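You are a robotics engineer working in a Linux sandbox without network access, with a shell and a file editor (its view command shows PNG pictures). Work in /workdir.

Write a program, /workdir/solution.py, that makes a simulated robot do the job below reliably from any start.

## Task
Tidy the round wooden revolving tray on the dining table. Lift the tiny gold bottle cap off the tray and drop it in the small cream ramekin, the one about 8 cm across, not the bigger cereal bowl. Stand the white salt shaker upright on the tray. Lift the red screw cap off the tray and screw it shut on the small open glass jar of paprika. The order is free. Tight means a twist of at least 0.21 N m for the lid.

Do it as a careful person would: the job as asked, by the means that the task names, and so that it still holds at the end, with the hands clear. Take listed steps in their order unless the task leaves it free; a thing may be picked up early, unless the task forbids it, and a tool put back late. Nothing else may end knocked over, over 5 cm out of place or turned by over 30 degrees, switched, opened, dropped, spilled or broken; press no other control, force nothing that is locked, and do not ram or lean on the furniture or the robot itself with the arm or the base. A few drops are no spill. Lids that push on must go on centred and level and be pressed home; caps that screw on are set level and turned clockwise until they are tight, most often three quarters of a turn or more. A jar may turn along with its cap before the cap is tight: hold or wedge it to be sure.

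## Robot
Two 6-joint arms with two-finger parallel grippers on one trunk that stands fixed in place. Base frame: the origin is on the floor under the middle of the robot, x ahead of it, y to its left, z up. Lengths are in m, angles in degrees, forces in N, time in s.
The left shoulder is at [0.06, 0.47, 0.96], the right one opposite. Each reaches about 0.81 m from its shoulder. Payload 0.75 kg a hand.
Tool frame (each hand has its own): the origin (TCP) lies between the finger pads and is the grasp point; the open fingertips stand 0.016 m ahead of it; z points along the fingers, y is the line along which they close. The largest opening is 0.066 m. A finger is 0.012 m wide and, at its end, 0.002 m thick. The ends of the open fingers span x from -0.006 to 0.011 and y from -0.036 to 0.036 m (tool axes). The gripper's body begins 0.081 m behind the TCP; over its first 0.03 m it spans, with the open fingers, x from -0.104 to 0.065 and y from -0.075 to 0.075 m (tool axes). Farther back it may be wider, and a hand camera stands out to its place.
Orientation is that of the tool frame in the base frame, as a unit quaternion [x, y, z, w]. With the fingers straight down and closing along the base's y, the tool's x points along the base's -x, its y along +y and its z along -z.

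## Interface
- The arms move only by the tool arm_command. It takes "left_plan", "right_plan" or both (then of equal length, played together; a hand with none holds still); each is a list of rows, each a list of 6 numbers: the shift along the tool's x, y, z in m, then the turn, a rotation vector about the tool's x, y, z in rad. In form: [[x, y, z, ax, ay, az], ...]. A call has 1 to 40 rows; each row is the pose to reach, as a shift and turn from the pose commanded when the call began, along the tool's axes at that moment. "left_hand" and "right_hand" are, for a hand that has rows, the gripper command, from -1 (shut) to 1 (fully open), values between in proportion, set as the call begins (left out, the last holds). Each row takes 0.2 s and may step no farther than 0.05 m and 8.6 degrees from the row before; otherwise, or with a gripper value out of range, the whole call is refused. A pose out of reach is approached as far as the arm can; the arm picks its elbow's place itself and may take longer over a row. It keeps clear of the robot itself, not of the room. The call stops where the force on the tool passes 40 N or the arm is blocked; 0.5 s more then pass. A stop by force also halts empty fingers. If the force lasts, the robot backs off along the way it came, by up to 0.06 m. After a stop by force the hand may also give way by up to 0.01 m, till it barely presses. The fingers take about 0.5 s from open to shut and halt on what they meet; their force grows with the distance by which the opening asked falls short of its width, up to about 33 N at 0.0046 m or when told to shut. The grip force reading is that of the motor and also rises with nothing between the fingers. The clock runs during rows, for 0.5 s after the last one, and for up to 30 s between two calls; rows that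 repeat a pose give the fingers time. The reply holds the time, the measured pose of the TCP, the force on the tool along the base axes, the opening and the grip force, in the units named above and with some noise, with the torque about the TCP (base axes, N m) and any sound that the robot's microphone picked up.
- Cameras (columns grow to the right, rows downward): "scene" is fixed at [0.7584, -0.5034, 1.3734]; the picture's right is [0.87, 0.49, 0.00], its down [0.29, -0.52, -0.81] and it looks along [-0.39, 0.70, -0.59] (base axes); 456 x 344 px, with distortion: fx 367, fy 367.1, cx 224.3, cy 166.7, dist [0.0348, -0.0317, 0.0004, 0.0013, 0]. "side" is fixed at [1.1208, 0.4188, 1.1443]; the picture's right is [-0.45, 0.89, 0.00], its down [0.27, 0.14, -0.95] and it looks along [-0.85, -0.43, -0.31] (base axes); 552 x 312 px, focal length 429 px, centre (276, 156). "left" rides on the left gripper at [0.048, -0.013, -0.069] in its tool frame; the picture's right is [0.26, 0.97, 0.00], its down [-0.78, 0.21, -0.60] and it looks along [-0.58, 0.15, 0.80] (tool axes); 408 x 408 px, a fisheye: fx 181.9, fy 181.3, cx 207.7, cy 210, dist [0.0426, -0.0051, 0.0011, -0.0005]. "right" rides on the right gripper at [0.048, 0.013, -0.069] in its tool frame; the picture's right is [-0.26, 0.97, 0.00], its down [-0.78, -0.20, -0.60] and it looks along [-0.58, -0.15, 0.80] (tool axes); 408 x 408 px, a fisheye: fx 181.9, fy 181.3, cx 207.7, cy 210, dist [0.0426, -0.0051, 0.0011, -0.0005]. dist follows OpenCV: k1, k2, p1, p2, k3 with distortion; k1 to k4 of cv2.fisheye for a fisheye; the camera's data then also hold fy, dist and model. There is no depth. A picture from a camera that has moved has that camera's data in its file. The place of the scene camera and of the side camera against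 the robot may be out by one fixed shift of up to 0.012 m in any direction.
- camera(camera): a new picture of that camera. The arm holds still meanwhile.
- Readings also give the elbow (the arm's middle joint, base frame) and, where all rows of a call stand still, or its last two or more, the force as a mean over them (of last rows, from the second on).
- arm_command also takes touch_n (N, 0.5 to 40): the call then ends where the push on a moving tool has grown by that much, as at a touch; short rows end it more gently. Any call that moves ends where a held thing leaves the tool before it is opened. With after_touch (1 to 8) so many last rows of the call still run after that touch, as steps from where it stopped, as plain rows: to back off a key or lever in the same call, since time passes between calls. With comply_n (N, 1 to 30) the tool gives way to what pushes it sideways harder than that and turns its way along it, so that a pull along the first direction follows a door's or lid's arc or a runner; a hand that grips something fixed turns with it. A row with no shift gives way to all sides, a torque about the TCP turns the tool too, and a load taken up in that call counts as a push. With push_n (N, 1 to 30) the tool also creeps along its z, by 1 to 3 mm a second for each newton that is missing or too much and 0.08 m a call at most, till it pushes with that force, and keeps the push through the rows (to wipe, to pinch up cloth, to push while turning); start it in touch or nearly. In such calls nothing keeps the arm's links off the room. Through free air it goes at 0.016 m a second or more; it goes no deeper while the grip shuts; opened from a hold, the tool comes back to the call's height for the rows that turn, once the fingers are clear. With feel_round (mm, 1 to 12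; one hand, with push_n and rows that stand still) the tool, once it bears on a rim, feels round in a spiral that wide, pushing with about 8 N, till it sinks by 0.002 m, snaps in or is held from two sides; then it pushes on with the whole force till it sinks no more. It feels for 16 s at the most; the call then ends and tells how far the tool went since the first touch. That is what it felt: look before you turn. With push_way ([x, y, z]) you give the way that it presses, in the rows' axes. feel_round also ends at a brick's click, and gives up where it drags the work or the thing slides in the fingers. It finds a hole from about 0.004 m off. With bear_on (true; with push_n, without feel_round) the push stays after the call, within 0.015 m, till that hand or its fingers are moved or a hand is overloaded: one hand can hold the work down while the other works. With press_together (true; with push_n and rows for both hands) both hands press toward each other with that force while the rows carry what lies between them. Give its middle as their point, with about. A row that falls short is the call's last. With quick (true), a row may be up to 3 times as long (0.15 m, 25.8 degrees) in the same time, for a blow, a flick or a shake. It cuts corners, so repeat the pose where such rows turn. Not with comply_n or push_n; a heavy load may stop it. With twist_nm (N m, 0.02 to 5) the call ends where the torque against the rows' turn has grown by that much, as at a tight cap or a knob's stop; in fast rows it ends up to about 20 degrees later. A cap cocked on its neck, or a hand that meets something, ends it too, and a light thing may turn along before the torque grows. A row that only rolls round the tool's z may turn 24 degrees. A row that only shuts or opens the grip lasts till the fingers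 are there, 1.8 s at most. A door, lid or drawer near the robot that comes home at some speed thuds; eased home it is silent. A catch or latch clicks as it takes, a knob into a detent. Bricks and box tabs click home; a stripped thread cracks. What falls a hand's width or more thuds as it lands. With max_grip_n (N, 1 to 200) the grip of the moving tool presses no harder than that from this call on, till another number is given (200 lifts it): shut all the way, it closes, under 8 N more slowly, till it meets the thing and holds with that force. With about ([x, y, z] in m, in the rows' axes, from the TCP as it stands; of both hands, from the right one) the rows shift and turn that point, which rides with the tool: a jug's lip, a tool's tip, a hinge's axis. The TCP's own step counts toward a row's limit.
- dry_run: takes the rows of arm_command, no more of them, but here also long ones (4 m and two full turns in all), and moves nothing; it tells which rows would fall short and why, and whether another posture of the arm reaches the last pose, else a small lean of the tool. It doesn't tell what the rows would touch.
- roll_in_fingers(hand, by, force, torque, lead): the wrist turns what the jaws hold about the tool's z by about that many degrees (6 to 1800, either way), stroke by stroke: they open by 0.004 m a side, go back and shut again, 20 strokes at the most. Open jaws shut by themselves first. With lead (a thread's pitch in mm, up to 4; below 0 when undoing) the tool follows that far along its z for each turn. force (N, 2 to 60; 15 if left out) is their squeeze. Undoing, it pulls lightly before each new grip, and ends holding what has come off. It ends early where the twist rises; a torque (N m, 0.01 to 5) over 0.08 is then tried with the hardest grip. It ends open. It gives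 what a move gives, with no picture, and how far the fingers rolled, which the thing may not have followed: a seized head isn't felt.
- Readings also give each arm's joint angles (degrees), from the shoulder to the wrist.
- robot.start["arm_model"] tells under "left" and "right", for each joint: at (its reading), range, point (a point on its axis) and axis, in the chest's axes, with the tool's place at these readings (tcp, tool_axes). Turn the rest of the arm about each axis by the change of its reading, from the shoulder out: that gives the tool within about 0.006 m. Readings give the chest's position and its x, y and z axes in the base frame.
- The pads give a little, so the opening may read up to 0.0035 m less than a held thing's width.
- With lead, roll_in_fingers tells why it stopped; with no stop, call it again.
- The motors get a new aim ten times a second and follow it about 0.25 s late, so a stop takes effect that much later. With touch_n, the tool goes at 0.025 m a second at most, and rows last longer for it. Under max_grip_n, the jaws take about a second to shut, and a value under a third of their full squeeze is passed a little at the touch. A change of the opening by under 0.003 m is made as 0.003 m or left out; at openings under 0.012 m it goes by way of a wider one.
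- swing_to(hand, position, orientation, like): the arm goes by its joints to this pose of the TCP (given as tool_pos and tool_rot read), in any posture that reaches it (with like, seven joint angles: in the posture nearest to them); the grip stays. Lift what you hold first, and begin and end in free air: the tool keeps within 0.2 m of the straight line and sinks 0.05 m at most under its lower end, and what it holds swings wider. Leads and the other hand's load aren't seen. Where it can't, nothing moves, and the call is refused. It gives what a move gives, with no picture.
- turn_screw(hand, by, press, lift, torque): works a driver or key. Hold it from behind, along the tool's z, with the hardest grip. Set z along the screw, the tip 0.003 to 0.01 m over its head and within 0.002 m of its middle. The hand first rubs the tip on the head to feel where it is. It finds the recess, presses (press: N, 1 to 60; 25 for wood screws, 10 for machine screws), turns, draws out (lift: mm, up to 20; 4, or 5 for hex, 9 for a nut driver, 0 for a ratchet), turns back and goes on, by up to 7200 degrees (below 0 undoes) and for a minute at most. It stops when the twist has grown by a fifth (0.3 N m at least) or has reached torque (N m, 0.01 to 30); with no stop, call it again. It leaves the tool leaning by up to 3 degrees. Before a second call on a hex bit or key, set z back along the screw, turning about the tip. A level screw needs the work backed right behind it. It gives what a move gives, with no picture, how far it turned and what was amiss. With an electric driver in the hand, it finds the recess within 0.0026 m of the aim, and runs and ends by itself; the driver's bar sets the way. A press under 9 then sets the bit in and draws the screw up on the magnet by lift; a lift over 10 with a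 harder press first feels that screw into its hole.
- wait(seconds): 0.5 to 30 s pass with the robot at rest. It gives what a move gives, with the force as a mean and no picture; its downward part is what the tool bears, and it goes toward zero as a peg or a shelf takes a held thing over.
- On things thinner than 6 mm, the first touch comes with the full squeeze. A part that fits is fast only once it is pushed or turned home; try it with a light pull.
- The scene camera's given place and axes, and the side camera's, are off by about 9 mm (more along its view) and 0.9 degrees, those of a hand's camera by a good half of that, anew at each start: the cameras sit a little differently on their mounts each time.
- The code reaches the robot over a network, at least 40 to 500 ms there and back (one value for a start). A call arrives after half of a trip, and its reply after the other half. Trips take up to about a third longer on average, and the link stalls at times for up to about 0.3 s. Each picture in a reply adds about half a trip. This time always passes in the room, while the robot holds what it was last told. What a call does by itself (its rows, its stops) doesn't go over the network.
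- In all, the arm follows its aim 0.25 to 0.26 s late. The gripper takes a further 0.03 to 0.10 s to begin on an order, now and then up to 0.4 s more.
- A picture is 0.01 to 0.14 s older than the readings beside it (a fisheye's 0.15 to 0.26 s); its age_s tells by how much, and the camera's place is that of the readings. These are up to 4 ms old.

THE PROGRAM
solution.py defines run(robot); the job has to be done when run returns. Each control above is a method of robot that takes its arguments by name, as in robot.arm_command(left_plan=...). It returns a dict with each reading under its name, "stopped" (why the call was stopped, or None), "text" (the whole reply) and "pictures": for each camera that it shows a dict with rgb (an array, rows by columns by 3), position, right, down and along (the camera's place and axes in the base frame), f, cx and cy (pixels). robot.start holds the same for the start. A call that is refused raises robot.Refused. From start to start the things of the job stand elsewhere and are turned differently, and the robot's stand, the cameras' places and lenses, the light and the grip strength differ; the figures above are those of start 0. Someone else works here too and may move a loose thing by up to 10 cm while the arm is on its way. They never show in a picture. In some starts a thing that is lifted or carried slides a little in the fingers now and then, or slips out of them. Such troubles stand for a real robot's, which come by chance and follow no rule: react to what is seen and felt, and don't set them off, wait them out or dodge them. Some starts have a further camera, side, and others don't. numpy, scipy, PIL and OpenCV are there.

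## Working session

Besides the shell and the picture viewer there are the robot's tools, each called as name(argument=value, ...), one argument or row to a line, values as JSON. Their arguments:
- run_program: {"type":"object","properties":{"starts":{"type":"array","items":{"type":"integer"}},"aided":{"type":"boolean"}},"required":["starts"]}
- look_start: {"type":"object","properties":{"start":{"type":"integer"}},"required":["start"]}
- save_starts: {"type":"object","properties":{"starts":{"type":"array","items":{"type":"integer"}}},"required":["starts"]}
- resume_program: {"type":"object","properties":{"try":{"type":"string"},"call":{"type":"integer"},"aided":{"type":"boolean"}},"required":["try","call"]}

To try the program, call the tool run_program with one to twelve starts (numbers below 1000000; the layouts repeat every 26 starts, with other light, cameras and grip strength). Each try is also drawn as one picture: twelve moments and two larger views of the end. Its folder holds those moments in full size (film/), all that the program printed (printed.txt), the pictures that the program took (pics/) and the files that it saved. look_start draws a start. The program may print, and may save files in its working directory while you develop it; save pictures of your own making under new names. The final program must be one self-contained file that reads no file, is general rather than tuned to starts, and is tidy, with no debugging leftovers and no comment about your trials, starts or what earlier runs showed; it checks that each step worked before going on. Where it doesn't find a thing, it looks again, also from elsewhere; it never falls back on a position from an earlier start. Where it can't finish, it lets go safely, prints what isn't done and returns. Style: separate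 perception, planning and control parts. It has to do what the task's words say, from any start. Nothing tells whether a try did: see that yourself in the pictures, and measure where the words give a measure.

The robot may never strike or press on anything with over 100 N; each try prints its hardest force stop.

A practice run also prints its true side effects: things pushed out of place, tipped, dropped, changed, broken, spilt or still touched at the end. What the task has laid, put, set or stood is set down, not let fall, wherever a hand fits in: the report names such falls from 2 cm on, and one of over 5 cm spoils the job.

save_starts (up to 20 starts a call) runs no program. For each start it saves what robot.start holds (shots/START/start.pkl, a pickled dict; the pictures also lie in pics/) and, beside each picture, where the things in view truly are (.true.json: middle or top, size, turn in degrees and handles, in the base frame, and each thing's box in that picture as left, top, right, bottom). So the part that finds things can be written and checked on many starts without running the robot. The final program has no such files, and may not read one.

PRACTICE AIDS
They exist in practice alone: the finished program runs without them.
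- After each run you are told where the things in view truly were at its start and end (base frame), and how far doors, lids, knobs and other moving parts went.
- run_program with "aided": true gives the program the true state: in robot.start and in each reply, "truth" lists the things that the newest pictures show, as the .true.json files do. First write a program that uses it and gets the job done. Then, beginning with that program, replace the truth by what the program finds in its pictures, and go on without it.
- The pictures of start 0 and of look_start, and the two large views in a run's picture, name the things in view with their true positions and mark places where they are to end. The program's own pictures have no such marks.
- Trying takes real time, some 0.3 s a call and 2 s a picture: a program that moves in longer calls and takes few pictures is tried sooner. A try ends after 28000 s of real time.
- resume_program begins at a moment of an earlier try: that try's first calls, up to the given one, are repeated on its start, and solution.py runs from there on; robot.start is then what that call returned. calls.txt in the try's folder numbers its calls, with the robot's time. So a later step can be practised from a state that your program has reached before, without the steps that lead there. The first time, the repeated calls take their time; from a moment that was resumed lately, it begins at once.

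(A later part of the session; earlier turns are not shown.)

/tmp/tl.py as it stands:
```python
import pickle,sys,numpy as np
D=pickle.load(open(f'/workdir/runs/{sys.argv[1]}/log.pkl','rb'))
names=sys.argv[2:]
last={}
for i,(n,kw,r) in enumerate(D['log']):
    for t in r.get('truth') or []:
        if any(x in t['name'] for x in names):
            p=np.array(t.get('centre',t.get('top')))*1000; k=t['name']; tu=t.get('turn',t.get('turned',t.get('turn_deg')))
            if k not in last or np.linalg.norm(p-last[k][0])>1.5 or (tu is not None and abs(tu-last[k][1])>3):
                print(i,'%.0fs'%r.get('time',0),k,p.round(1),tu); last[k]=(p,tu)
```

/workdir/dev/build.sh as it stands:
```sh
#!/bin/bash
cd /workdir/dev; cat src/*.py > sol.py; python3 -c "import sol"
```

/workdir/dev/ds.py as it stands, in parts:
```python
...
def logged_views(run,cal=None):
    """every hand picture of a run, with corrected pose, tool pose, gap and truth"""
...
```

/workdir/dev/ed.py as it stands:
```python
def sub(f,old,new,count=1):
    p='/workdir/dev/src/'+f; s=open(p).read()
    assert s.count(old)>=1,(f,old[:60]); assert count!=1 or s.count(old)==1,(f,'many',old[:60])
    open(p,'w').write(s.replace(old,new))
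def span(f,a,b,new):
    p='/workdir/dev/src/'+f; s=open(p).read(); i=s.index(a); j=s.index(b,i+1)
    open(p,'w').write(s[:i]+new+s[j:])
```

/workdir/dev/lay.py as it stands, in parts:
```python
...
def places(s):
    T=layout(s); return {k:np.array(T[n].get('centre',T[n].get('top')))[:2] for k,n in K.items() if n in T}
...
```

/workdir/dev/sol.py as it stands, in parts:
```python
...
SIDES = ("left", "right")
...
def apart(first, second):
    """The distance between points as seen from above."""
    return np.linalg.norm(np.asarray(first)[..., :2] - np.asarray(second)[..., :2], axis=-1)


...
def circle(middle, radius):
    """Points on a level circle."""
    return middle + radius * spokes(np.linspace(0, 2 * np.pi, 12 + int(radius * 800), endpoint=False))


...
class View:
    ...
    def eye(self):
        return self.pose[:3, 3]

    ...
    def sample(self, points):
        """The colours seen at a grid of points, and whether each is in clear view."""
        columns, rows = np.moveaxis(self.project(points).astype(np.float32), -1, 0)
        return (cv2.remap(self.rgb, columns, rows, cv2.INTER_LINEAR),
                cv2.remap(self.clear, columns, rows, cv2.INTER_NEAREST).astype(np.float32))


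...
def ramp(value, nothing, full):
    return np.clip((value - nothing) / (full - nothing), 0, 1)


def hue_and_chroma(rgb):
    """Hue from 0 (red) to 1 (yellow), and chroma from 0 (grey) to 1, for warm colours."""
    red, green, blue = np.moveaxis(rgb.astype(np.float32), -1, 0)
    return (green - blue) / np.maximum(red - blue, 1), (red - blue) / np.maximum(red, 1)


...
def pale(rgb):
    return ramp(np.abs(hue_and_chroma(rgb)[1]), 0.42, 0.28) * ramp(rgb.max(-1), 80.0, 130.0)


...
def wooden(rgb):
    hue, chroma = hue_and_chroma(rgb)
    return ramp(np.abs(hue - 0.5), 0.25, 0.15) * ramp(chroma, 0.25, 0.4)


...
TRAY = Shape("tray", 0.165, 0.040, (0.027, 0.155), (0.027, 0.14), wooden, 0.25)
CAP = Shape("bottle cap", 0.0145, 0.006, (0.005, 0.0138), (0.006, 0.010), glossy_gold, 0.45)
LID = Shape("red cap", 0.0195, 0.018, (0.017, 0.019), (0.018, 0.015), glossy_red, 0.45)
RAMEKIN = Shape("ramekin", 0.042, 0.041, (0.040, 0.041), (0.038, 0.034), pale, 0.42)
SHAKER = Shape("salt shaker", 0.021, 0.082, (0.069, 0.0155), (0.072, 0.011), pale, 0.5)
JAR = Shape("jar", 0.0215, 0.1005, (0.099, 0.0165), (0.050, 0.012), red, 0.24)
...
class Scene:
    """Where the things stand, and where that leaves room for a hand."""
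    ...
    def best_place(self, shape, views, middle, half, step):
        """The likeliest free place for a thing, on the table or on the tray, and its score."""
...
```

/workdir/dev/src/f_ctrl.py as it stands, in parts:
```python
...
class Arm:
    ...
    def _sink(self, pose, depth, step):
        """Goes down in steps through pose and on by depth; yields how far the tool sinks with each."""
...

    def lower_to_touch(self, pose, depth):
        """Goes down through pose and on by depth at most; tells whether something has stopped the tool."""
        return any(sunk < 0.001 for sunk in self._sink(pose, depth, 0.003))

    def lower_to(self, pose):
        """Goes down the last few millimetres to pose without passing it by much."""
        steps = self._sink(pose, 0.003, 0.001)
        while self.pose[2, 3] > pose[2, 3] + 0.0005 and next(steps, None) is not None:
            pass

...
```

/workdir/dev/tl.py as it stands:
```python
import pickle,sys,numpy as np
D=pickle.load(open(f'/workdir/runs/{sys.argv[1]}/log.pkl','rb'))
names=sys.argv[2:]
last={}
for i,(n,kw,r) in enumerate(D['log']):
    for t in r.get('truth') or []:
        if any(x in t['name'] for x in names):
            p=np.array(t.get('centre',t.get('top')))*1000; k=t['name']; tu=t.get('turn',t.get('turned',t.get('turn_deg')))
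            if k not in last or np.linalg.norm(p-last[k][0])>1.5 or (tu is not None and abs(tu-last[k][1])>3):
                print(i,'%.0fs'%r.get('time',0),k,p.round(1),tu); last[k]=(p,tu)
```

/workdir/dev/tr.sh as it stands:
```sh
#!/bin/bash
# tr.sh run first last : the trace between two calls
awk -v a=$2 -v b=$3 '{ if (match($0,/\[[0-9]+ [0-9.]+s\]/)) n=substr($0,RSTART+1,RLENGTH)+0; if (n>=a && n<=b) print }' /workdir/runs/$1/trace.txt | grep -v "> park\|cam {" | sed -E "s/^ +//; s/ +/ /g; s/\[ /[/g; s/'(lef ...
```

View /tmp/m.png

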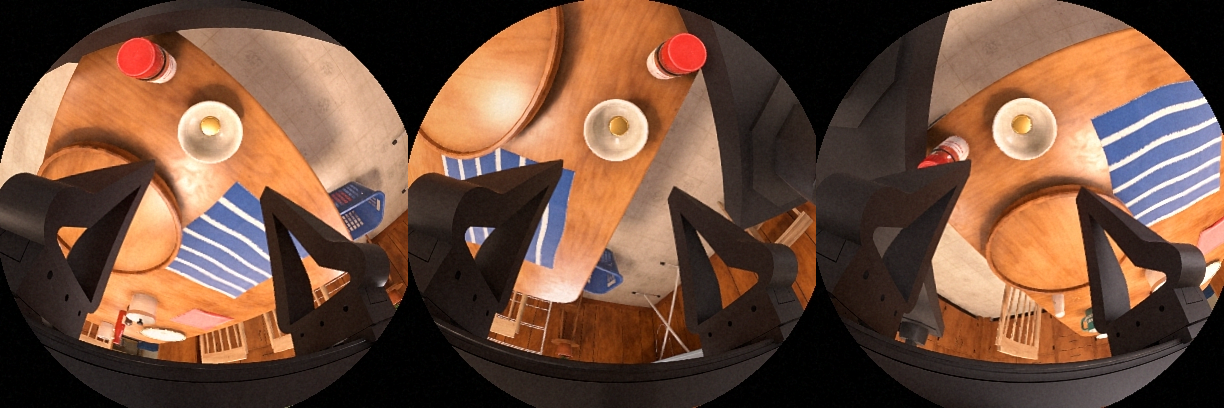

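```bash
cd /workdir/dev; cat > colours.py <<'E'
from ds import *
seen=set()
for r in sorted(glob.glob('/workdir/runs/0[2-9]*_start*'))[::-1]:
    run=r.split('/')[-1]; s=run.split('start')[1]
    if s in seen or '.' in run: continue
    try: V=logged_views(run)[:22]
    except Exception as e: continue
    if len(V)<18 or 'ramekin' not in V[-1].truth: continue
    seen.add(s); T=V[10].truth; o=[]
    for side in SIDES:
        vs=[v for v in V if v.side==side]
        px=np.vstack([v.rgb[::4,::4][(v.clear[::4,::4]>0)] for v in vs]).astype(float); w=px[(wooden(px)>0.9)&(px[:,0]>120)&(px[:,0]<250)]
        wood=np.median(w[:,1:]/w[:,:1],0); t='%s wood %s %3.0f'%(side[0],wood,np.median(w[:,0]))
        for name,z,rad in (('ramekin',0.03,0.02),('salt shaker',0.072,0.007),('lid',0.045,0.009),('bottle cap',0.033,0.005)):
            c=np.r_[T[name]['centre'][:2],z]; best=min(vs,key=lambda v:apart(v.eye,c))
            if apart(best.eye,c)>0.16: t+=' | %-15s'%''; continue
            rgb,cl=best.sample(np.array([circle(c,rad)])); rgb=rgb[0].astype(float); t+=' | %s %3.0f'%(np.median(rgb[:,1:]/np.maximum(rgb[:,:1],1),0),np.median(rgb[:,0]))
        o.append(t)
    for t in o: print('%3s'%s,t)
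E
python3 colours.py
```

```text
  6 l wood [0.63 0.37] 201 | [0.9  0.78] 252 |                 |                 |                
  6 r wood [0.65 0.37] 207 |                 | [1.   0.98] 254 | [0.39 0.34] 244 | [0.75 0.36] 204
 23 l wood [0.58 0.31] 215 | [0.83 0.67] 243 |                 | [0.29 0.23] 243 | [0.94 0.58] 254
 23 r wood [0.64 0.39] 200 |                 |                 |                 |                
 21 l wood [0.65 0.36] 211 | [0.92 0.77] 249 |                 | [0.29 0.24] 251 | [0.85 0.44] 254
 21 r wood [0.66 0.4 ] 180 |                 |                 |                 |                
  2 l wood [0.6  0.32] 217 | [0.85 0.69] 246 |                 | [0.35 0.29] 255 | [0.86 0.48] 255
  2 r wood [0.67 0.4 ] 199 |                 |                 |                 |                
 10 l wood [0.66 0.36] 215 | [0.9  0.73] 205 |                 | [0.34 0.29] 255 | [0.74 0.34] 230
 10 r wood [0.64 0.38] 189 |                 | [0.98 0.91] 254 |                 |                
  1 l wood [0.63 0.36] 175 |                 |                 |                 |                
  1 r wood [0.64 0.35] 200 |                 | [1.   0.89] 255 | [0. 0.]   0 | [0.75 0.33] 193
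 19 l wood [0.68 0.42] 182 |                 |                 |                 |                
 19 r wood [0.66 0.38] 212 |                 | [0.97 0.94] 243 | [0.27 0.24] 221 | [0.75 0.36] 205
 17 l wood [0.61 0.33] 209 | [0.85 0.69] 210 |                 | [0.5  0.42] 253 |                
 17 r wood [0.65 0.36] 180 |                 |                 |                 |                
 22 l wood [0.62 0.34] 209 | [0.87 0.71] 243 |                 | [0.32 0.27] 217 | [1.  0.9] 255
 22 r wood [0.64 0.37] 175 |                 | [0.93 0.81] 242 |                 |                
 11 l wood [0.68 0.4 ] 207 | [0.92 0.82] 248 |                 | [0.58 0.51] 241 | [0.98 0.93] 247
 11 r wood [0.8  0.51] 166 |                 |                 |                 |                
  7 l wood [0.62 0.33] 193 | [0.88 0.72] 206 |                 | [0.32 0.27] 213 | [0.91 0.58] 248
  7 r wood [0.66 0.39] 175 |                 |                 |                 |                
  3 l wood [0.64 0.37] 192 |                 |                 |                 |                
  3 r wood [0.63 0.35] 207 |                 | [1.   0.94] 255 | [0.32 0.28] 254 | [0.73 0.33] 217
```

```bash
cd /workdir/dev; cat > survey2.py <<'E'
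from ds import *
import sol
from lay import places
K=dict(tray=TRAY,lid=LID,cap=CAP,ram=RAMEKIN,sh=SHAKER,jar=JAR)
for r in sorted(sum([glob.glob('/workdir/runs/'+p) for p in sys.argv[2:]],[])):
    run=r.split('/')[-1]; s=int(run.split('start')[1]); V=logged_views(run); P=places(s%26); S=Scene(); S.places[TRAY]=np.r_[P['tray'],0]; o=[]
    for k in sys.argv[1].split(','):
        sh=K[k]; S.ruled_out=[]; p,sc=S.best_place(sh,V[:22],Scene.MIDDLE,Scene.HALF,0.002); S.ruled_out=[p]; p2,sc2=S.best_place(sh,V[:22],Scene.MIDDLE,Scene.HALF,0.002); S.ruled_out=[]
        t='%s e%.0f %.2f/%.2f'%(k,1000*apart(p,P[k]),sc,sc2)
        if k=='ram':
            for v in V[22:]:
                if apart(v.eye,p)<0.07 and v.eye[2]>0.12: t+=' %.2f'%S.best_place(sh,[v],p,(0.01,0.01),0.001)[1]
        o.append(t)
    print(run,' | '.join(o))
E
python3 - <<'E'
from ed import *
sub('d_find.py','ramp(np.abs(hue_and_chroma(rgb)[1]), 0.42, 0.28)','ramp(np.abs(hue_and_chroma(rgb)[1]), 0.48, 0.35)')
E
./build.sh; (python3 survey2.py ram,sh '031_start1*' '031_start2' '027_start17' >/tmp/p1.txt & python3 survey2.py ram,sh '031_start2?' '031_start6' '027_start22' >/tmp/p2.txt; wait); cat /tmp/p1.txt /tmp/p2.txt | cut -c1-150
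```

```text
027_start17 ram e4 0.85/0.16 0.69 0.56 0.57 | sh e4 0.36/0.24
031_start1 ram e5 0.74/0.21 | sh e7 0.78/0.23
031_start10 ram e3 0.85/0.18 0.78 0.57 0.57 | sh e4 0.60/0.22
031_start2 ram e2 0.83/0.17 0.80 0.57 0.56 | sh e4 0.73/0.22
027_start22 ram e4 0.85/0.17 0.77 0.75 0.68 0.38 0.77 0.80 0.50 0.54 | sh e8 0.64/0.28
031_start21 ram e1 0.80/0.19 0.81 0.59 0.59 | sh e7 0.51/0.26
031_start23 ram e5 0.80/0.18 0.67 0.44 0.46 0.45 0.37 0.45 0.46 0.45 0.37 0.45 0.47 0.45 0.37 0.45 0.46 0.44 0.38 0.46 0.46 0.44 0.37 0.45 0.46 0.44 0
031_start6 ram e6 0.82/0.20 0.55 0.54 | sh e11 0.80/0.19
```

```bash
cd /workdir/dev; python3 - <<'E'
from ed import *
span('f_ctrl.py','    def lower_to_touch','    def lower_to(self','''    def lower_to_touch(self, pose, depth):
        """Goes down through pose and on by depth at most; tells whether something has stopped the tool."""
        steps = itertools.pairwise(self._sink(pose, depth + 0.003, 0.0027))    # a joint may stick for a single step
        return any(first + second < 0.0016 for first, second in steps)

''')
E
./build.sh; python3 --version
```

```text
Python 3.13.15
```

run_program(
  starts=[104,108,109,116,117,118,119,120],
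  aided=true,
)

```text
start 104: the program ran to its end; ended at 351 s after 229 calls; force stops 0; side effects: none; picture: runs/032_start104/film.png
truly, at the start (base frame, m): bottle cap middle [0.661, 0.119, 0.78], turned 167.0 degrees; ramekin middle [0.332, 0.31, 0.77], turned 108.0 degrees; salt shaker middle [0.643, -0.132, 0.791], turned 64.0 degrees; middle of the revolving tray top [0.582, 0.054, 0.777], turned 45.0 degrees; spice jar middle [0.383, 0.087, 0.8], turned 165.0 degrees; lid middle [0.497, 0.068, 0.786], turned 45.0 degrees; revolving tray top middle [0.582, 0.054, 0.772], turned to -0.0 degrees (shut 0.0, open 360.0); blue dish cloth middle [0.621, 0.438, 0.751], its own corners [[0.843, 0.448, 0.751], [0.62, 0.652, 0.752], [0.41, 0.432, 0.751], [0.633, 0.227, 0.751]], 100% lying open
truly, at the end (base frame, m): bottle cap middle [0.328, 0.307, 0.759], turned 163.0 degrees; ramekin middle [0.332, 0.31, 0.77], turned 108.0 degrees; salt shaker middle [0.542, 0.009, 0.818], turned 74.0 degrees; middle of the revolving tray top [0.582, 0.054, 0.777], turned 47.0 degrees; spice jar middle [0.383, 0.086, 0.8], turned 168.0 degrees
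truly, parts that move: revolving tray top turns from 0 (shut) to 360 (open) degrees: -0 at the start, -0 to 2.5 on the way, 2.1 at the end
calls 230 pics 43 time 351

start 108: the program ran to its end; ended at 349 s after 254 calls; force stops 0; side effects: none; picture: runs/032_start108/film.png
truly, at the start (base frame, m): bottle cap middle [0.593, 0.192, 0.78], turned -130.0 degrees; ramekin middle [0.387, 0.329, 0.77], turned -159.0 degrees; salt shaker middle [0.626, -0.173, 0.791], turned -161.0 degrees; middle of the revolving tray top [0.551, 0.085, 0.777], turned 45.0 degrees; spice jar middle [0.322, 0.145, 0.8], turned -2.0 degrees; lid middle [0.466, 0.1, 0.786], turned 45.0 degrees; revolving tray top middle [0.551, 0.085, 0.772], turned to -0.0 degrees (shut 0.0, open 360.0); blue dish cloth middle [0.656, 0.403, 0.751], its own corners [[0.878, 0.412, 0.751], [0.655, 0.617, 0.752], [0.445, 0.396, 0.751], [0.669, 0.192, 0.751]], 100% lying open
truly, at the end (base frame, m): bottle cap middle [0.384, 0.33, 0.759], turned -178.0 degrees; ramekin middle [0.387, 0.329, 0.77], turned -159.0 degrees; salt shaker middle [0.517, 0.043, 0.818], turned -119.0 degrees; middle of the revolving tray top [0.551, 0.085, 0.777], turned 45.0 degrees; spice jar middle [0.319, 0.145, 0.8], turned 0.0 degrees; lid middle [0.319, 0.145, 0.845], turned 139.0 degrees
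truly, parts that move: revolving tray top turns from 0 (shut) to 360 (open) degrees: -0 at the start, -0.6 to 0.4 on the way, -0.2 at the end
[217] T: a move was stopped (stopped in row 6 (right hand): the held thing left the tool; the commanded pose is now the measured one)
calls 255 pics 48 time 349

start 109: the program ran to its end; ended at 382 s after 240 calls; force stops 0; side effects: none; picture: runs/032_start109/film.png
truly, at the start (base frame, m): bottle cap middle [0.546, -0.021, 0.78], turned 22.0 degrees; ramekin middle [0.437, 0.229, 0.77], turned -39.0 degrees; salt shaker middle [0.626, -0.15, 0.791], turned 20.0 degrees; middle of the revolving tray top [0.586, 0.05, 0.777], turned 45.0 degrees; spice jar middle [0.339, 0.206, 0.8], turned -131.0 degrees; lid middle [0.501, 0.064, 0.786], turned 45.0 degrees; revolving tray top middle [0.586, 0.05, 0.772], turned to -0.0 degrees (shut 0.0, open 360.0)
truly, at the end (base frame, m): bottle cap middle [0.434, 0.232, 0.759], turned 33.0 degrees; ramekin middle [0.437, 0.229, 0.77], turned -39.0 degrees; salt shaker middle [0.552, 0.013, 0.818], turned 3.0 degrees; middle of the revolving tray top [0.586, 0.05, 0.777], turned 46.0 degrees; spice jar middle [0.337, 0.205, 0.8], turned -127.0 degrees; lid middle [0.337, 0.205, 0.845], turned 144.0 degrees
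truly, parts that move: revolving tray top turns from 0 (shut) to 360 (open) degrees: -0 at the start, -0.1 to 2.1 on the way, 0.8 at the end
calls 241 pics 43 time 382

start 116: the program ran to its end; ended at 404 s after 263 calls; force stops 0; side effects: none; picture: runs/032_start116/film.png
truly, at the start (base frame, m): bottle cap middle [0.561, 0.039, 0.78], turned -176.0 degrees; ramekin middle [0.297, 0.351, 0.77], turned 48.0 degrees; salt shaker middle [0.561, -0.062, 0.791], turned 6.0 degrees; middle of the revolving tray top [0.51, 0.126, 0.777], turned 45.0 degrees; spice jar middle [0.252, 0.235, 0.8], turned -36.0 degrees; lid middle [0.425, 0.141, 0.786], turned 45.0 degrees; revolving tray top middle [0.51, 0.126, 0.772], turned to -0.0 degrees (shut 0.0, open 360.0)
truly, at the end (base frame, m): bottle cap middle [0.297, 0.349, 0.759], turned -135.0 degrees; ramekin middle [0.297, 0.351, 0.77], turned 48.0 degrees; salt shaker middle [0.479, 0.091, 0.818], turned -26.0 degrees; middle of the revolving tray top [0.51, 0.127, 0.777], turned 44.0 degrees; spice jar middle [0.254, 0.233, 0.8], turned -45.0 degrees; lid middle [0.254, 0.233, 0.845], turned 120.0 degrees
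truly, parts that move: revolving tray top turns from 0 (shut) to 360 (open) degrees: -0 at the start, -0.6 to 0.9 on the way, -0.6 at the end
calls 264 pics 49 time 404

start 117: the program ran to its end; ended at 416 s after 249 calls; force stops 0; side effects: none; picture: runs/032_start117/film.png
truly, at the start (base frame, m): bottle cap middle [0.484, -0.126, 0.78], turned 178.0 degrees; ramekin middle [0.537, 0.039, 0.77], turned 119.0 degrees; salt shaker middle [0.422, -0.445, 0.791], turned 103.0 degrees; middle of the revolving tray top [0.45, -0.202, 0.777], turned 0.0 degrees; spice jar middle [0.412, 0.068, 0.8], turned -151.0 degrees; lid middle [0.4, -0.132, 0.786], turned 0.0 degrees; revolving tray top middle [0.45, -0.202, 0.772], turned to -0.0 degrees (shut 0.0, open 360.0)
truly, at the end (base frame, m): bottle cap middle [0.537, 0.04, 0.759], turned 133.0 degrees; ramekin middle [0.537, 0.039, 0.77], turned 119.0 degrees; salt shaker middle [0.451, -0.2, 0.818], turned 134.0 degrees; middle of the revolving tray top [0.45, -0.202, 0.777], turned -2.0 degrees; spice jar middle [0.419, 0.066, 0.8], turned -152.0 degrees; mug middle [0.413, -0.696, 0.796], turned -160.0 degrees; revolving tray top middle [0.45, -0.202, 0.772], turned to -1.9 degrees (shut 0.0, open 360.0)
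truly, parts that move: revolving tray top turns from 0 (shut) to 360 (open) degrees: -0 at the start, -1.9 to -0 on the way, -1.9 at the end
calls 250 pics 46 time 416

start 118: the program ran to its end; ended at 447 s after 330 calls; force stops 0; side effects: crown cap was dragged, not carried; picture: runs/032_start118/film.png
truly, at the start (base frame, m): bottle cap middle [0.569, 0.09, 0.78], turned 102.0 degrees; ramekin middle [0.354, 0.314, 0.77], turned 88.0 degrees; salt shaker middle [0.629, -0.2, 0.791], turned -28.0 degrees; middle of the revolving tray top [0.593, 0.044, 0.777], turned 45.0 degrees; spice jar middle [0.332, 0.106, 0.8], turned -146.0 degrees; lid middle [0.508, 0.058, 0.786], turned 45.0 degrees; revolving tray top middle [0.593, 0.044, 0.772], turned to -0.0 degrees (shut 0.0, open 360.0); blue dish cloth middle [0.656, 0.403, 0.751], its own corners [[0.878, 0.412, 0.751], [0.655, 0.617, 0.752], [0.445, 0.396, 0.751], [0.669, 0.192, 0.751]], 100% lying open
truly, at the end (base frame, m): bottle cap middle [0.593, 0.002, 0.78], turned 102.0 degrees; ramekin middle [0.354, 0.314, 0.77], turned 88.0 degrees; salt shaker middle [0.558, 0.007, 0.818], turned -9.0 degrees; middle of the revolving tray top [0.593, 0.044, 0.777], turned 45.0 degrees; spice jar middle [0.335, 0.104, 0.8], turned -147.0 degrees; lid middle [0.335, 0.104, 0.845], turned 134.0 degrees
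truly, parts that move: revolving tray top turns from 0 (shut) to 360 (open) degrees: -0 at the start, -0.8 to 1.5 on the way, -0.4 at the end
[184] T: the bottle cap is no longer between the fingers
[211] T: the bottle cap is no longer between the fingers
[232] T: the bottle cap is no longer between the fingers
[252] T: the bottle cap is no longer between the fingers
[273] T: the bottle cap is no longer between the fingers
[294] T: the bottle cap is no longer between the fingers
Not done: the bottle cap is not in the ramekin, because the bottle cap is no longer between the fingers.
calls 331 pics 57 time 447

start 119: the program ran to its end; ended at 350 s after 264 calls; force stops 0; side effects: none; picture: runs/032_start119/film.png
truly, at the start (base frame, m): bottle cap middle [0.508, 0.124, 0.78], turned 132.0 degrees; ramekin middle [0.307, 0.324, 0.77], turned 137.0 degrees; salt shaker middle [0.585, 0.011, 0.791], turned -92.0 degrees; middle of the revolving tray top [0.462, 0.174, 0.777], turned 45.0 degrees; spice jar middle [0.251, 0.231, 0.8], turned -59.0 degrees; lid middle [0.378, 0.188, 0.786], turned 45.0 degrees; revolving tray top middle [0.462, 0.174, 0.772], turned to -0.0 degrees (shut 0.0, open 360.0); blue dish cloth middle [0.656, 0.403, 0.751], its own corners [[0.878, 0.412, 0.751], [0.655, 0.617, 0.752], [0.445, 0.396, 0.751], [0.669, 0.192, 0.751]], 100% lying open
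truly, at the end (base frame, m): bottle cap middle [0.306, 0.327, 0.759], turned 141.0 degrees; ramekin middle [0.307, 0.324, 0.77], turned 137.0 degrees; salt shaker middle [0.467, 0.18, 0.818], turned -121.0 degrees; middle of the revolving tray top [0.457, 0.162, 0.777], turned 41.0 degrees; spice jar middle [0.253, 0.233, 0.8], turned -65.0 degrees; lid middle [0.253, 0.233, 0.845], turned 137.0 degrees
truly, parts that move: revolving tray top turns from 0 (shut) to 360 (open) degrees: -0 at the start, -2.7 to 6 on the way, -2.6 at the end
calls 265 pics 50 time 350

start 120: the program ran to its end; ended at 383 s after 256 calls; force stops 0; side effects: none; picture: runs/032_start120/film.png
truly, at the start (base frame, m): bottle cap middle [0.512, -0.139, 0.78], turned -155.0 degrees; ramekin middle [0.399, 0.044, 0.77], turned 180.0 degrees; salt shaker middle [0.325, -0.449, 0.791], turned -136.0 degrees; middle of the revolving tray top [0.45, -0.209, 0.777], turned 0.0 degrees; spice jar middle [0.31, -0.006, 0.8], turned 139.0 degrees; lid middle [0.4, -0.139, 0.786], turned 0.0 degrees; revolving tray top middle [0.45, -0.209, 0.772], turned to -0.0 degrees (shut 0.0, open 360.0)
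truly, at the end (base frame, m): bottle cap middle [0.401, 0.049, 0.759], turned -138.0 degrees; ramekin middle [0.399, 0.044, 0.77], turned 180.0 degrees; salt shaker middle [0.453, -0.211, 0.818], turned -107.0 degrees; middle of the revolving tray top [0.45, -0.209, 0.777], turned 0.0 degrees; spice jar middle [0.312, -0.006, 0.8], turned 138.0 degrees; mug middle [0.413, -0.696, 0.796], turned -160.0 degrees; revolving tray top middle [0.45, -0.209, 0.772], turned to 0.2 degrees (shut 0.0, open 360.0)
truly, parts that move: revolving tray top turns from 0 (shut) to 360 (open) degrees: -0 at the start, -2.2 to 0.2 on the way, 0.2 at the end
calls 257 pics 46 time 383
```

```bash
cd /workdir/dev; ./tr.sh 032_start118 186 211 110 | grep -v "^> \|= fetch\|= pick"; echo; ./tr.sh 032_start108 213 226 120 | cut -c1-110; python3 tl.py 032_start108 salt | sed -n 1,8p; python3 tl.py 032_start119 "middle of"; python3 tl.py 031_start10 "middle of"
```

```text
[186 253.8s] arm16 l p[319.8 463.5 331.6] t2 y0 l-1 F[12 -2 3] T0.05 g65.9 
[187 255.0s] arm3 l p[308.3 469.2 329.7] t1 y0 l-1 F[12 1 4] T-0.00 g65.9 
[188 259.2s] arm15 l p[552.7 92.8 125. ] t14 y0 l-0 F[-22 18 -2] T0.02 g65.9 
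[189 260.4s] arm3 l p[555.7 92.4 129.4] t15 y0 l-0 F[-9 7 -5] T0.03 g65.9 
= best_place(bottle cap) -> ([584. 7. 27.] 0.430) err [-9. 5.]
[191 262.5s] arm6 l p[544.2 102.3 191.8] t14 y0 l0 F[11 -8 -4] T0.02 g65.9 
[192 263.9s] arm4 l p[559.3 90.6 193.8] t23 y0 l0 F[9 -6 -4] T0.01 g65.9 
= best_place(bottle cap) -> ([587. 2. 27.] 0.560) err [-6. -0.]
= look_round -> True
[194 265.7s] arm5 l p[580. 7.3 141.2] t39 y0 l0 F[-17 15 2] T-0.00 g65.9 
[195 266.9s] arm3 l p[580.2 6.9 128.6] t39 y0 l-0 F[0 1 4] T0.05 g65.9 
= best_place(bottle cap) -> ([586. 3. 27.] 0.737) err [-7. 1.]
[197 268.4s] arm3 l p[579.9 8.4 125.4] t39 y-0 l0 F[15 -14 -4] T0.06 g65.9 
[198 270.0s] arm5 l p[581. 9.5 80.4] t39 y-0 l0 F[3 -2 6] T0.01 g65.9 
= best_place(bottle cap) -> ([584. 3. 27.] 0.655) err [-9. 1.]
= approach -> Choice(45 left t39 y0)
[200 271.4s] arm2 {h: 0.3} l p[581.1 10.8 76.8] t39 y-0 l0 F[-10 9 3] T0.07 g42.9 
[201 272.6s] arm3 l p[578.8 8.8 56.2] t39 y0 l0 F[-8 6 5] T-0.10 g42.9 
[202 273.8s] arm3 l p[578.2 9. 51.2] t39 y0 l0 F[-1 2 5] T-0.01 g42.9 
[203 274.7s] arm2 l p[577.8 8.7 49.3] t39 y0 l0 F[0 2 6] T0.02 g42.9 
[204 275.7s] arm2 l p[576.9 9.1 43.9] t38 y0 l0 F[-12 11 5] T0.02 g42.9 
[205 276.7s] arm2 l p[577.8 7.6 43.9] t39 y0 l-0 F[-7 5 5] T-0.02 g42.9 
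[206 277.7s] arm2 l p[578.3 6.8 43.8] t39 y0 l-0 F[-19 16 6] T0.01 g42.9 
[207 278.8s] arm3 l p[576.3 5.9 56.4] t39 y0 l-0 F[21 -19 -6] T-0.08 g42.9 
= best_place(bottle cap) -> ([578. 7. 27.] 0.161) err [-15. 5.]
[209 280.0s] arm2 {h: 0.3} l p[576.3 5.8 56.7] t39 y0 l-0 F[19 -16 -8] T-0.03 g42.9 
[210 281.8s] arm6 l p[556.9 20.8 113.7] t39 y0 l-0 F[19 -17 -5] T-0.03 g42.9 
[211 282.9s] arm2 {h: 1.0} l p[556.4 20.7 113.6] t39 y0 l-0 F[17 -15 -7] T-0.08 g65.9 
TROUBLE in straddle_flat(left bottle cap P[577.9 8.4 40.1]): the bottle cap is no longer between the fingers

[213 288.3s] arm3 r p[629.7 -165.3 66.8] t39 y0 l-0 F[-18 -9 5] T0.05 g66.0 
[214 289.5s] arm3 r p[632.6 -163.8 59.4] t39 y0 l-0 F[-20 -10 4] T0.05 g66.0 
[215 290.9s] arm2 {h: -1.0} r p[633. -163. 59.5] t39 y0 l-0 F[-13 -8 5] T-0.09 g29.8 
= pick -> Choice(49 right t39 y0)
= fetch -> Choice(49 right t39 y0)
> set_down(right [519.1 54.4 27. ])
[216 292.3s] arm4 r p[630.8 -164.5 71.7] t38 y1 l-0 F[1 2 -10] T0.01 g29.8 
[217 294.5s] arm6 r p[613.9 -110.6 121.1] t39 y0 l-0 F[-5 -2 0] T0.04 g0.0 STOP stopped in row 6 (right hand):
TROUBLE in set_down(right [519.1 54.4 27. ]): a move was stopped (stopped in row 6 (right hand): the held thin
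> let_go()
[218 295.3s] arm1 r p[615.7 -110.5 124.3] t40 y0 l-0 F[21 14 -3] T0.05 g0.0 
[219 296.6s] arm2 {h: 1.0} r p[615.8 -110.5 125.3] t40 y1 l-1 F[18 11 -5] T-0.06 g66.0 
[220 298.4s] arm6 r p[596.3 -123.3 196.5] t42 y1 l-1 F[22 13 -2] T0.06 g66.0 
[221 302.0s] arm15 r p[321.5 -466.7 334.5] t4 y0 l1 F[14 1 8] T-0.06 g66.0 
[222 303.2s] arm3 r p[311.4 -473.4 327.6] t0 y1 l1 F[2 1 6] T0.04 g66.0 
> stand_shaker()
> fetch(salt shaker 72)
> pick(salt shaker)
> approach(salt shaker)
[223 307.3s] arm15 r p[613.2 -110.9 169. ] t39 y20 l-0 F[-25 -13 -1] T0.05 g66.0 
= best_place(salt shaker) -> ([630.9 -131.6 0. ] 0.818) err [5.9 10.4]
[225 309.2s] arm4 r p[625.9 -124.7 163.5] t39 y7 l-1 F[27 15 -1] T-0.05 g66.0 
[226 310.4s] arm3 r p[630.2 -132.4 169.8] t39 y-0 l-0 F[26 15 0] T-0.05 g66.0 
0 0s salt shaker [ 626. -173.  791.] None
216 292s salt shaker [ 624. -174.  804.] None
217 294s salt shaker [ 625. -142.  791.] None
237 321s salt shaker [ 625. -142.  826.] None
238 322s salt shaker [ 614. -117.  848.] None
239 325s salt shaker [516.  43. 837.] None
240 326s salt shaker [517.  43. 830.] None
241 327s salt shaker [517.  43. 826.] None
0 0s middle of the revolving tray [462. 174. 777.] None
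125 176s middle of the revolving tray [457. 170. 777.] None
137 192s middle of the revolving tray [456. 168. 777.] None
145 200s middle of the revolving tray [455. 166. 777.] None
147 201s middle of the revolving tray [455. 164. 777.] None
151 205s middle of the revolving tray [456. 162. 777.] None
0 0s middle of the revolving tray [436. 201. 777.] None
123 171s middle of the revolving tray [430. 198. 777.] None
178 244s middle of the revolving tray [433. 195. 777.] None
```

```bash
cd /workdir; ls; ls dev dev/src; wc -l dev/src/*; cat dev/build.sh; cat solution.py; cat dev/ed.py
```

```text
dev
pics
runs
shots
solution.py
start0
dev:
__pycache__
beside.py
build.sh
colours.py
crop.py
devsol.py
ds.py
ed.py
epi.py
errfit.py
exp.py
exp2.py
exp3.py
geo.py
h2.py
h3.py
holdmap.py
jt.py
kin0.py
lag.py
lag2.py
lay.py
lib0.py
mont.py
ortho.py
pecks.py
plantest.py
rec.py
replay.py
rimtest.py
s1.png
s2.png
seats.py
sfm.py
sfm_005_start1.pkl
sfm_005_start28.pkl
sfm_005_start7.pkl
sheet.py
sol.py
sol_019.py
sol_020.py
src
src_020
src_026
study.py
summary.py
survey2.py
survtest.py
tl.py
tr.sh
tracer.py

dev/src:
a_head.py
b_geom.py
c_cam.py
d_find.py
e_plan.py
f_ctrl.py
g_job.py
   27 dev/src/a_head.py
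  128 dev/src/b_geom.py
  184 dev/src/c_cam.py
  208 dev/src/d_find.py
  463 dev/src/e_plan.py
  282 dev/src/f_ctrl.py
  591 dev/src/g_job.py
 1883 total
#!/bin/bash
cd /workdir/dev; cat src/*.py > sol.py; python3 -c "import sol"
import sys; sys.path.insert(0,'/workdir/dev')
import sol, tracer
def run(robot):
    tracer.traced(sol,robot)
def sub(f,old,new,count=1):
    p='/workdir/dev/src/'+f; s=open(p).read()
    assert s.count(old)>=1,(f,old[:60]); assert count!=1 or s.count(old)==1,(f,'many',old[:60])
    open(p,'w').write(s.replace(old,new))
def span(f,a,b,new):
    p='/workdir/dev/src/'+f; s=open(p).read(); i=s.index(a); j=s.index(b,i+1)
    open(p,'w').write(s[:i]+new+s[j:])
```

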